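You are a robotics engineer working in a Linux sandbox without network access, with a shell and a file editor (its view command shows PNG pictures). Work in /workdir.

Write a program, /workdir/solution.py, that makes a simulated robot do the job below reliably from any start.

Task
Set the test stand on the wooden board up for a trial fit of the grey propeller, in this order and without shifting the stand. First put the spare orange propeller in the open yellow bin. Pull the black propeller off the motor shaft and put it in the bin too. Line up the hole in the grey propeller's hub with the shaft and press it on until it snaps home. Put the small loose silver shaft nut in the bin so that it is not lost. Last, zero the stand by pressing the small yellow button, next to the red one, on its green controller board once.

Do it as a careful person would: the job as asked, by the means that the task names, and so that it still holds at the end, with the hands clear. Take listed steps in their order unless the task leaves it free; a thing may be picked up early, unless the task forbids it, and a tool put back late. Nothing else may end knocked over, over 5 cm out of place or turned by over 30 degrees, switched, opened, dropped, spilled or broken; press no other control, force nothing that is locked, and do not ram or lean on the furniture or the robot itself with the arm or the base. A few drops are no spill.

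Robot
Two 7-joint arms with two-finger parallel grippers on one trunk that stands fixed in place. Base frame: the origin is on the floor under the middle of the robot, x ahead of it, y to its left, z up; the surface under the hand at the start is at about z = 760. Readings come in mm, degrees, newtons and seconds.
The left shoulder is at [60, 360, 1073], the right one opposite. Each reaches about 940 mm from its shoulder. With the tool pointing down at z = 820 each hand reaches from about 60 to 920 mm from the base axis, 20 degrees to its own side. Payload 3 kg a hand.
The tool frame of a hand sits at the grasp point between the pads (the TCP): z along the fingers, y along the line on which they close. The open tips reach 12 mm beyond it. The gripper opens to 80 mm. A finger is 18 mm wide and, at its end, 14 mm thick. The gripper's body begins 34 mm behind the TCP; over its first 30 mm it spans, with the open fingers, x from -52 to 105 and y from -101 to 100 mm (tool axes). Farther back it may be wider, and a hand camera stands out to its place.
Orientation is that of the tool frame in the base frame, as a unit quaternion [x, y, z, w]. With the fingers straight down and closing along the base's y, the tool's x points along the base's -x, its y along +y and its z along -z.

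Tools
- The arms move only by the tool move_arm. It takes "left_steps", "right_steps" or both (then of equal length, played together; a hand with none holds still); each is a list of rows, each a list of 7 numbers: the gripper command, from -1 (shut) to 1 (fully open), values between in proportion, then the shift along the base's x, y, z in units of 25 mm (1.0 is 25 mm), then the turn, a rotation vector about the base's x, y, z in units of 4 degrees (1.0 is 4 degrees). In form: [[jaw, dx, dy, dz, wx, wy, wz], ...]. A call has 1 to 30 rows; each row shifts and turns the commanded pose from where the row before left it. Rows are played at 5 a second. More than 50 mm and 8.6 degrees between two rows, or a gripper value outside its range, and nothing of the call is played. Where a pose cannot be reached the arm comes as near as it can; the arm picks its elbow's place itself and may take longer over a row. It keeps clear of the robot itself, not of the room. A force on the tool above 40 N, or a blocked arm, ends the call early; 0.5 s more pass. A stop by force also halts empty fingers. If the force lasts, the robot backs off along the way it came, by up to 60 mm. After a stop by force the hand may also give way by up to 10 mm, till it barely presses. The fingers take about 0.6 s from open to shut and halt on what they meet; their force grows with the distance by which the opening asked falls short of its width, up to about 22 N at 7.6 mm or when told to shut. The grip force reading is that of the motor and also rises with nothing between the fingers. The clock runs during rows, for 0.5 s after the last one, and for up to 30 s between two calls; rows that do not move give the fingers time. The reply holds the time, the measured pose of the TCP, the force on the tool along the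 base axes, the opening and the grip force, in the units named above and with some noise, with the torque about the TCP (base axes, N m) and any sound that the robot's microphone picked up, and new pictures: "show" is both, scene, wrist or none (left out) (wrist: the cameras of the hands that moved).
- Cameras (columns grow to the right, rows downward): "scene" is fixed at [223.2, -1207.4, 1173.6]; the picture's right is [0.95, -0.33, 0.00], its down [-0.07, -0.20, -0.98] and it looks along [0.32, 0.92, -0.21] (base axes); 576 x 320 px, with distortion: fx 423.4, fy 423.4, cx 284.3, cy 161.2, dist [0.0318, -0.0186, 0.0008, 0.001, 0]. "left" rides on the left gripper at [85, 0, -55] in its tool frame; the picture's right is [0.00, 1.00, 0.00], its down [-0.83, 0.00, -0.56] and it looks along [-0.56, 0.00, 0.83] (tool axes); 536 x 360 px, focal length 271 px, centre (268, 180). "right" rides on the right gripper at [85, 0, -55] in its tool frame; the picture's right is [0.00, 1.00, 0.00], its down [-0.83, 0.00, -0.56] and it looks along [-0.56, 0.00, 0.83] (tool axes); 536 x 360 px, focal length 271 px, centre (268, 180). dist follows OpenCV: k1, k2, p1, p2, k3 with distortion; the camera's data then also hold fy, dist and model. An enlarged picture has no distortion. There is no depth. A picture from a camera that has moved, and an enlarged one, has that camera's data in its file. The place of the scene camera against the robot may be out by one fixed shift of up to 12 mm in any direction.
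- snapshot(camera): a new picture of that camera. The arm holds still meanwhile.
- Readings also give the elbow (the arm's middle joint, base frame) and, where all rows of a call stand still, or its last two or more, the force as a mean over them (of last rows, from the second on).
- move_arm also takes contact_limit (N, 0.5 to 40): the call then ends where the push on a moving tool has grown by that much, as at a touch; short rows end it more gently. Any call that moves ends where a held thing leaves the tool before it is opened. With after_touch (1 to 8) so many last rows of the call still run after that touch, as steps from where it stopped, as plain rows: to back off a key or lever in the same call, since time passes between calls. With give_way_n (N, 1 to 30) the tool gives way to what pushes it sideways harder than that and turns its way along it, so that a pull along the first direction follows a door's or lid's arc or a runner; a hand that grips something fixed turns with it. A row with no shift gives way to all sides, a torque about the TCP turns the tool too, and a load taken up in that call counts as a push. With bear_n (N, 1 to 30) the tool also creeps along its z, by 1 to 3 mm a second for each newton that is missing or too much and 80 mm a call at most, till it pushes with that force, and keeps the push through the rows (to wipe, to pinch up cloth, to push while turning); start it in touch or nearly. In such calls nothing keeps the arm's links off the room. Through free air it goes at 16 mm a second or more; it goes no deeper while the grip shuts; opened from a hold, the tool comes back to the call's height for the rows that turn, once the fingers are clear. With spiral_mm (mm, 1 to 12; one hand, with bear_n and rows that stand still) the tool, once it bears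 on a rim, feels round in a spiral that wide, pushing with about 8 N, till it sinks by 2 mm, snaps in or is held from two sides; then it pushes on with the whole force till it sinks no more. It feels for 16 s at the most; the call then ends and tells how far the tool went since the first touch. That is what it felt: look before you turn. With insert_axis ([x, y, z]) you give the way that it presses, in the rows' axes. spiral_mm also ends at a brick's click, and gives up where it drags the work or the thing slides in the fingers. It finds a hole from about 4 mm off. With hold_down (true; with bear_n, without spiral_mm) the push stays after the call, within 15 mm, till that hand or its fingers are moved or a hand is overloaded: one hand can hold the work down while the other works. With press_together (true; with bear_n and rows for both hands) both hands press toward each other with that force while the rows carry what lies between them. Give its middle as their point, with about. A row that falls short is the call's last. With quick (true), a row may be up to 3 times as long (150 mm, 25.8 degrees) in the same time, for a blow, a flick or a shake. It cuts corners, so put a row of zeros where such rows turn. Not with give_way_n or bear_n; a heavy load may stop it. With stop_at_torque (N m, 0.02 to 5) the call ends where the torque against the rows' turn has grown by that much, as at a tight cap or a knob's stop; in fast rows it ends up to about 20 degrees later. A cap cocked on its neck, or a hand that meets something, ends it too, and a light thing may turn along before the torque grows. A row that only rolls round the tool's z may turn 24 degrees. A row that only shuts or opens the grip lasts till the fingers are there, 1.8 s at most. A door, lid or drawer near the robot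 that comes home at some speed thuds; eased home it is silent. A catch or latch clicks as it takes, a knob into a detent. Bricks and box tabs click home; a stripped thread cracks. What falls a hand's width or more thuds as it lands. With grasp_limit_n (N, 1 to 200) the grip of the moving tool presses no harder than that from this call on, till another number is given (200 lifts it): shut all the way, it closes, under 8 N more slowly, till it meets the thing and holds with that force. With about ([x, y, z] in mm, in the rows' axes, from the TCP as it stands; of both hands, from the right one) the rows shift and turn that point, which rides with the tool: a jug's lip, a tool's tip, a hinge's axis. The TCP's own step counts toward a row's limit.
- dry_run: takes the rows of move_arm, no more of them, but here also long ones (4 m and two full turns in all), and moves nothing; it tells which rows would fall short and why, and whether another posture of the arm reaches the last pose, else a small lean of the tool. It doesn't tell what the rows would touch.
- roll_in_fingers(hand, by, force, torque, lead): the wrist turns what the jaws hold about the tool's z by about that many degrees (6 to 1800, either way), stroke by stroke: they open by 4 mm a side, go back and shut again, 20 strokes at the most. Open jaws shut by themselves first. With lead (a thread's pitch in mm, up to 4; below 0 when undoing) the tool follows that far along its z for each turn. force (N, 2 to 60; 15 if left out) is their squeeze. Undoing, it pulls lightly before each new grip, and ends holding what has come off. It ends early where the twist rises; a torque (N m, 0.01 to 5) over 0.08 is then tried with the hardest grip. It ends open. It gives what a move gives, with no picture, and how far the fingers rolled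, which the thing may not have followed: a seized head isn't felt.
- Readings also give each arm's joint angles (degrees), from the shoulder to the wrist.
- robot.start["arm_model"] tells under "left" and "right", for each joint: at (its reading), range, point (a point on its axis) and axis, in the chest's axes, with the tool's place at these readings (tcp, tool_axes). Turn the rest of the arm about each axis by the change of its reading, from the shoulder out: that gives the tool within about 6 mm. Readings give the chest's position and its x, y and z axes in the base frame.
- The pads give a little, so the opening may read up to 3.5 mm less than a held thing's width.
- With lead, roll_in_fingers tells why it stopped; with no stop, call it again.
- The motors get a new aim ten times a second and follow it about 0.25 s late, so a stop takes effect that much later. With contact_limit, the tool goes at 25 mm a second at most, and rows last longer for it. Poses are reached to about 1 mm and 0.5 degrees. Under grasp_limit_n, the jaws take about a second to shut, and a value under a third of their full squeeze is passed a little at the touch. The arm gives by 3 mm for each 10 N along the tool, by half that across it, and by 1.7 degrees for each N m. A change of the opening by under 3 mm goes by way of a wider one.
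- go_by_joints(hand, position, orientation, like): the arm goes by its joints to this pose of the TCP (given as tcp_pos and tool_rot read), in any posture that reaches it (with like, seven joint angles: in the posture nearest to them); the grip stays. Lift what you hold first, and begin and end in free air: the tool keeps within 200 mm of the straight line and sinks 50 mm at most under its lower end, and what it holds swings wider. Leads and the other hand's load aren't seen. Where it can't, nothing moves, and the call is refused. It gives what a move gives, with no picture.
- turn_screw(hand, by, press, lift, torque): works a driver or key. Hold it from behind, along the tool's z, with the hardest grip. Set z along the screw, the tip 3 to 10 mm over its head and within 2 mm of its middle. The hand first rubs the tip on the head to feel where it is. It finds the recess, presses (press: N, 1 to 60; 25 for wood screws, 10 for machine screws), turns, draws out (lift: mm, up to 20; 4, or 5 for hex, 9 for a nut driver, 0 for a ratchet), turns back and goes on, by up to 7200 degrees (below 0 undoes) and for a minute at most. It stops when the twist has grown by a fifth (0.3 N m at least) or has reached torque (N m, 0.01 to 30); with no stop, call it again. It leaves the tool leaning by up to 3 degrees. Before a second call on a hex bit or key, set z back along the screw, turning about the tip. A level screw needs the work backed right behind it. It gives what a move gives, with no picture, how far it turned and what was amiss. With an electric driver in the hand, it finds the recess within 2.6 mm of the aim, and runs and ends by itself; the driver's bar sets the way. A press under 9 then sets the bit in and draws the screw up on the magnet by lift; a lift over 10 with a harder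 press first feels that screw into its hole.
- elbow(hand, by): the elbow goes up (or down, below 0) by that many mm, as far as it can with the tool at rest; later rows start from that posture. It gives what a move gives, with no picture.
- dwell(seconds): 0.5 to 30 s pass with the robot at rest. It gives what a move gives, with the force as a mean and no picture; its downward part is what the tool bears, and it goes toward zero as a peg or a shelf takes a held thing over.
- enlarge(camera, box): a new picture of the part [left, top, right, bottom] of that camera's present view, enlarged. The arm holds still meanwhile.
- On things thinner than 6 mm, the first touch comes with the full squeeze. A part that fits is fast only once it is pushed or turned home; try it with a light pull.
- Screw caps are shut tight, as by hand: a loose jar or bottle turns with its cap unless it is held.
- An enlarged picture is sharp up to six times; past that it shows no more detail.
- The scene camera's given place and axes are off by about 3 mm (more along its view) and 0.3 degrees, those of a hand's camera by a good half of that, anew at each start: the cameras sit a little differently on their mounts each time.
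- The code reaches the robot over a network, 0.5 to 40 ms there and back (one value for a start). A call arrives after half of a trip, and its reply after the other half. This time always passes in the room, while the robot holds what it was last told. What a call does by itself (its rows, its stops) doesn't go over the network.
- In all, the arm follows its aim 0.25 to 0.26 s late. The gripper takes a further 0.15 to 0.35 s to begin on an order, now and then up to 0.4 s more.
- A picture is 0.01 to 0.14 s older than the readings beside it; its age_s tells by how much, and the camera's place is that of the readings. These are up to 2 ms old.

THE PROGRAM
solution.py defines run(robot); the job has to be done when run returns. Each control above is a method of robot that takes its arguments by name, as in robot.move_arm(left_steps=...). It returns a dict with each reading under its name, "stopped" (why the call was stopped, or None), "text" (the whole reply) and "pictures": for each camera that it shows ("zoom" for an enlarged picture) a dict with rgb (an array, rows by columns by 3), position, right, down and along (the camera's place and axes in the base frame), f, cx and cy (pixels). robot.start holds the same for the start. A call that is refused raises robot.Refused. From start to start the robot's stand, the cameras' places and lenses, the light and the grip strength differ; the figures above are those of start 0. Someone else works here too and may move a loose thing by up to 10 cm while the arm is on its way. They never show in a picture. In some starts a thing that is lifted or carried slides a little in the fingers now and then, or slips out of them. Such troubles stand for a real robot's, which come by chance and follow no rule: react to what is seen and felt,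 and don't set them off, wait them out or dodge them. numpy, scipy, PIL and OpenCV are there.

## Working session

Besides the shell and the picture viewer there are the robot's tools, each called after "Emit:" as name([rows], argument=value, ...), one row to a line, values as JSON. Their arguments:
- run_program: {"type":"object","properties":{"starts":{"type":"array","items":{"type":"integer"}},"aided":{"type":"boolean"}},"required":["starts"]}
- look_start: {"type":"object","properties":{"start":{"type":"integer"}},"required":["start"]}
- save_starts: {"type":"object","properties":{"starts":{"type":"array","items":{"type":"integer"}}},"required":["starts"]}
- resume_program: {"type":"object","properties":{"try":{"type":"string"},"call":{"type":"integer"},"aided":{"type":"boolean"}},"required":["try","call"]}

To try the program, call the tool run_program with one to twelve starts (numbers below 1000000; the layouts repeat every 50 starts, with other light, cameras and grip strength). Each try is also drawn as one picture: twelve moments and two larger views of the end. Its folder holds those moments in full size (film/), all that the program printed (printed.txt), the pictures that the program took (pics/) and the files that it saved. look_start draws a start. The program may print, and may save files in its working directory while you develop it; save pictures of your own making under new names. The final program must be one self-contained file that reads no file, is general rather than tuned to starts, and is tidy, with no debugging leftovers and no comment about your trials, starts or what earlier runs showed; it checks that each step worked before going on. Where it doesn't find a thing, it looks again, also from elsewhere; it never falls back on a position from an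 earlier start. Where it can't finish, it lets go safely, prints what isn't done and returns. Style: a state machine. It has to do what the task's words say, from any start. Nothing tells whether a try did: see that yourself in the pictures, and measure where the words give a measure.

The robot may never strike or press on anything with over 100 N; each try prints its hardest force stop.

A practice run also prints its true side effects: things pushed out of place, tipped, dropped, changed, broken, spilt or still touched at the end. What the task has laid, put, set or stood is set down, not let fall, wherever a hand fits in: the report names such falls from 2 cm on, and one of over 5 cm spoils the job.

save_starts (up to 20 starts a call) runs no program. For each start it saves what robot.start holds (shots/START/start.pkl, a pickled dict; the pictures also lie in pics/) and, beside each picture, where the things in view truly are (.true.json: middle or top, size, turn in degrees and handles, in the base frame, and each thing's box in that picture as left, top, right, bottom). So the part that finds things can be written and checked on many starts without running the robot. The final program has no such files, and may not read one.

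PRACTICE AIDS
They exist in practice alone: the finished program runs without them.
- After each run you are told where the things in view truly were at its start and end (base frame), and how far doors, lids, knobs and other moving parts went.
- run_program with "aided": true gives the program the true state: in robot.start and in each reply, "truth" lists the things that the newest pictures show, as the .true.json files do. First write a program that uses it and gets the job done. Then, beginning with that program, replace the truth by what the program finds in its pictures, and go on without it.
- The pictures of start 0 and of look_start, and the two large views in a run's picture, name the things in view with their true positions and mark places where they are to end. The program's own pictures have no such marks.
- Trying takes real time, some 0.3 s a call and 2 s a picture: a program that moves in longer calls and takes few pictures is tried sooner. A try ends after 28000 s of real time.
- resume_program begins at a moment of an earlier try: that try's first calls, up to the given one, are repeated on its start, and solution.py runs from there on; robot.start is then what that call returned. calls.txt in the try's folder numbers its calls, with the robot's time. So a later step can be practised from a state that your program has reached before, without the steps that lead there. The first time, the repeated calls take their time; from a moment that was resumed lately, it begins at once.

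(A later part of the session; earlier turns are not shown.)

View /workdir/dev/m1.png

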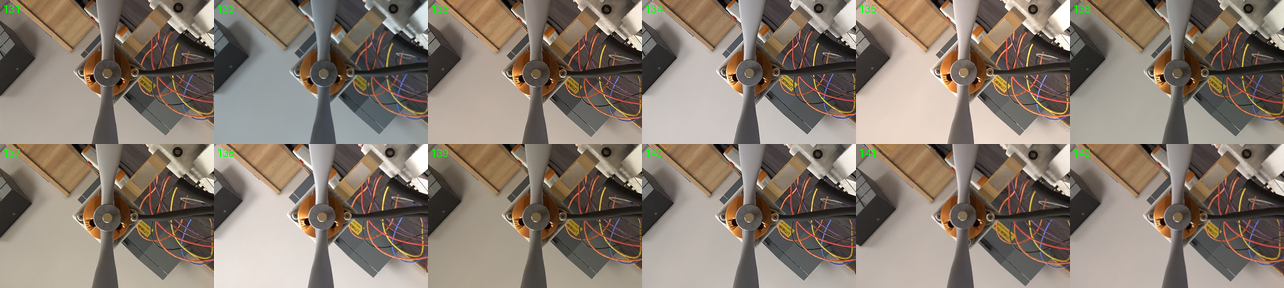

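View /workdir/dev/m2.png

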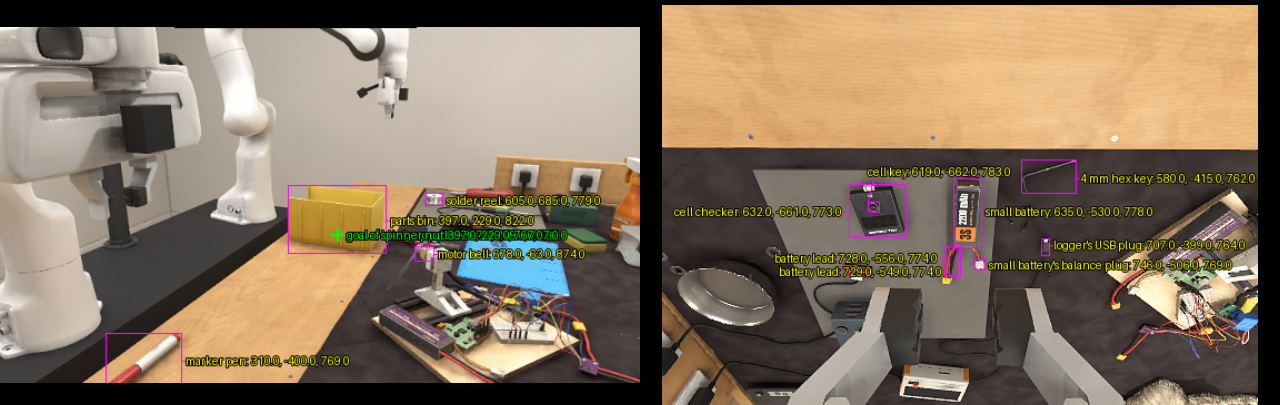

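```bash
cd /workdir && cmp solution.py dev/final_064.py && echo same && wc -l solution.py && python3 -m py_compile solution.py && echo compiles && grep -nE "open\(|pickle|truth|imwrite|\.save\(|np\.load|DEBUG" solution.py; grep -nE "#.*(start [0-9]|trial|run [0-9]|earlier)" solution.py; head -40 solution.py
```

```text
same
1566 solution.py
compiles
"""Sets the motor test stand up for a trial fit of the grey propeller.

The state machine (class Job) goes through these states, and to recover whenever a check fails:

    survey
    orange propeller:  fetch_propeller, hand_over, lay_in_bin, check_bin
    black propeller:   measure_shaft, pull_propeller, hand_over, lay_in_bin, check_bin
    grey propeller:    fetch_propeller, fit_propeller, check_fit (if upside down, first hand_over, turn_over)
    shaft nut:         fetch_nut, put_nut, check_nut
    zero button:       find_button, press_button
    finish

Lengths are in mm, angles in degrees, positions in the robot's base frame.
"""
import itertools
import math
from collections import Counter
from dataclasses import dataclass
from functools import cached_property

import cv2
import numpy as np
from scipy.spatial.transform import Rotation

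X, Y, UP = np.eye(3)
DOWNWARD = np.diag([-1.0, 1.0, -1.0])
TABLE = 760.0

# The robot's own measures (tool frame).
CAMERA_PLACE = np.array([85.0, 0.0, -55.0])
CAMERA_TILT = 34.2
CAMERA_AXES = Rotation.from_euler("zy", [90, -CAMERA_TILT], degrees=True).as_matrix()  # right, down, along
PAD_THICKNESS = 7.3
FULL_GRIP = 200
PAD_CORNER = np.array([0.0, 33.5, 81.5])  # between the pads' rear corners, in camera axes
SHOULDER = np.array([60.0, 360.0, 1073.0])
WRIST_LENGTH, WRIST_OFFSET, FULL_STRETCH = 207.0, 88.0, 719.0
PARKING = np.array([460.0, 540.0, 1080.0])
AT_REST = [0, -23, 0, 141, 0, 62, 0]
CLEAR_HEIGHT = TABLE + 250
```

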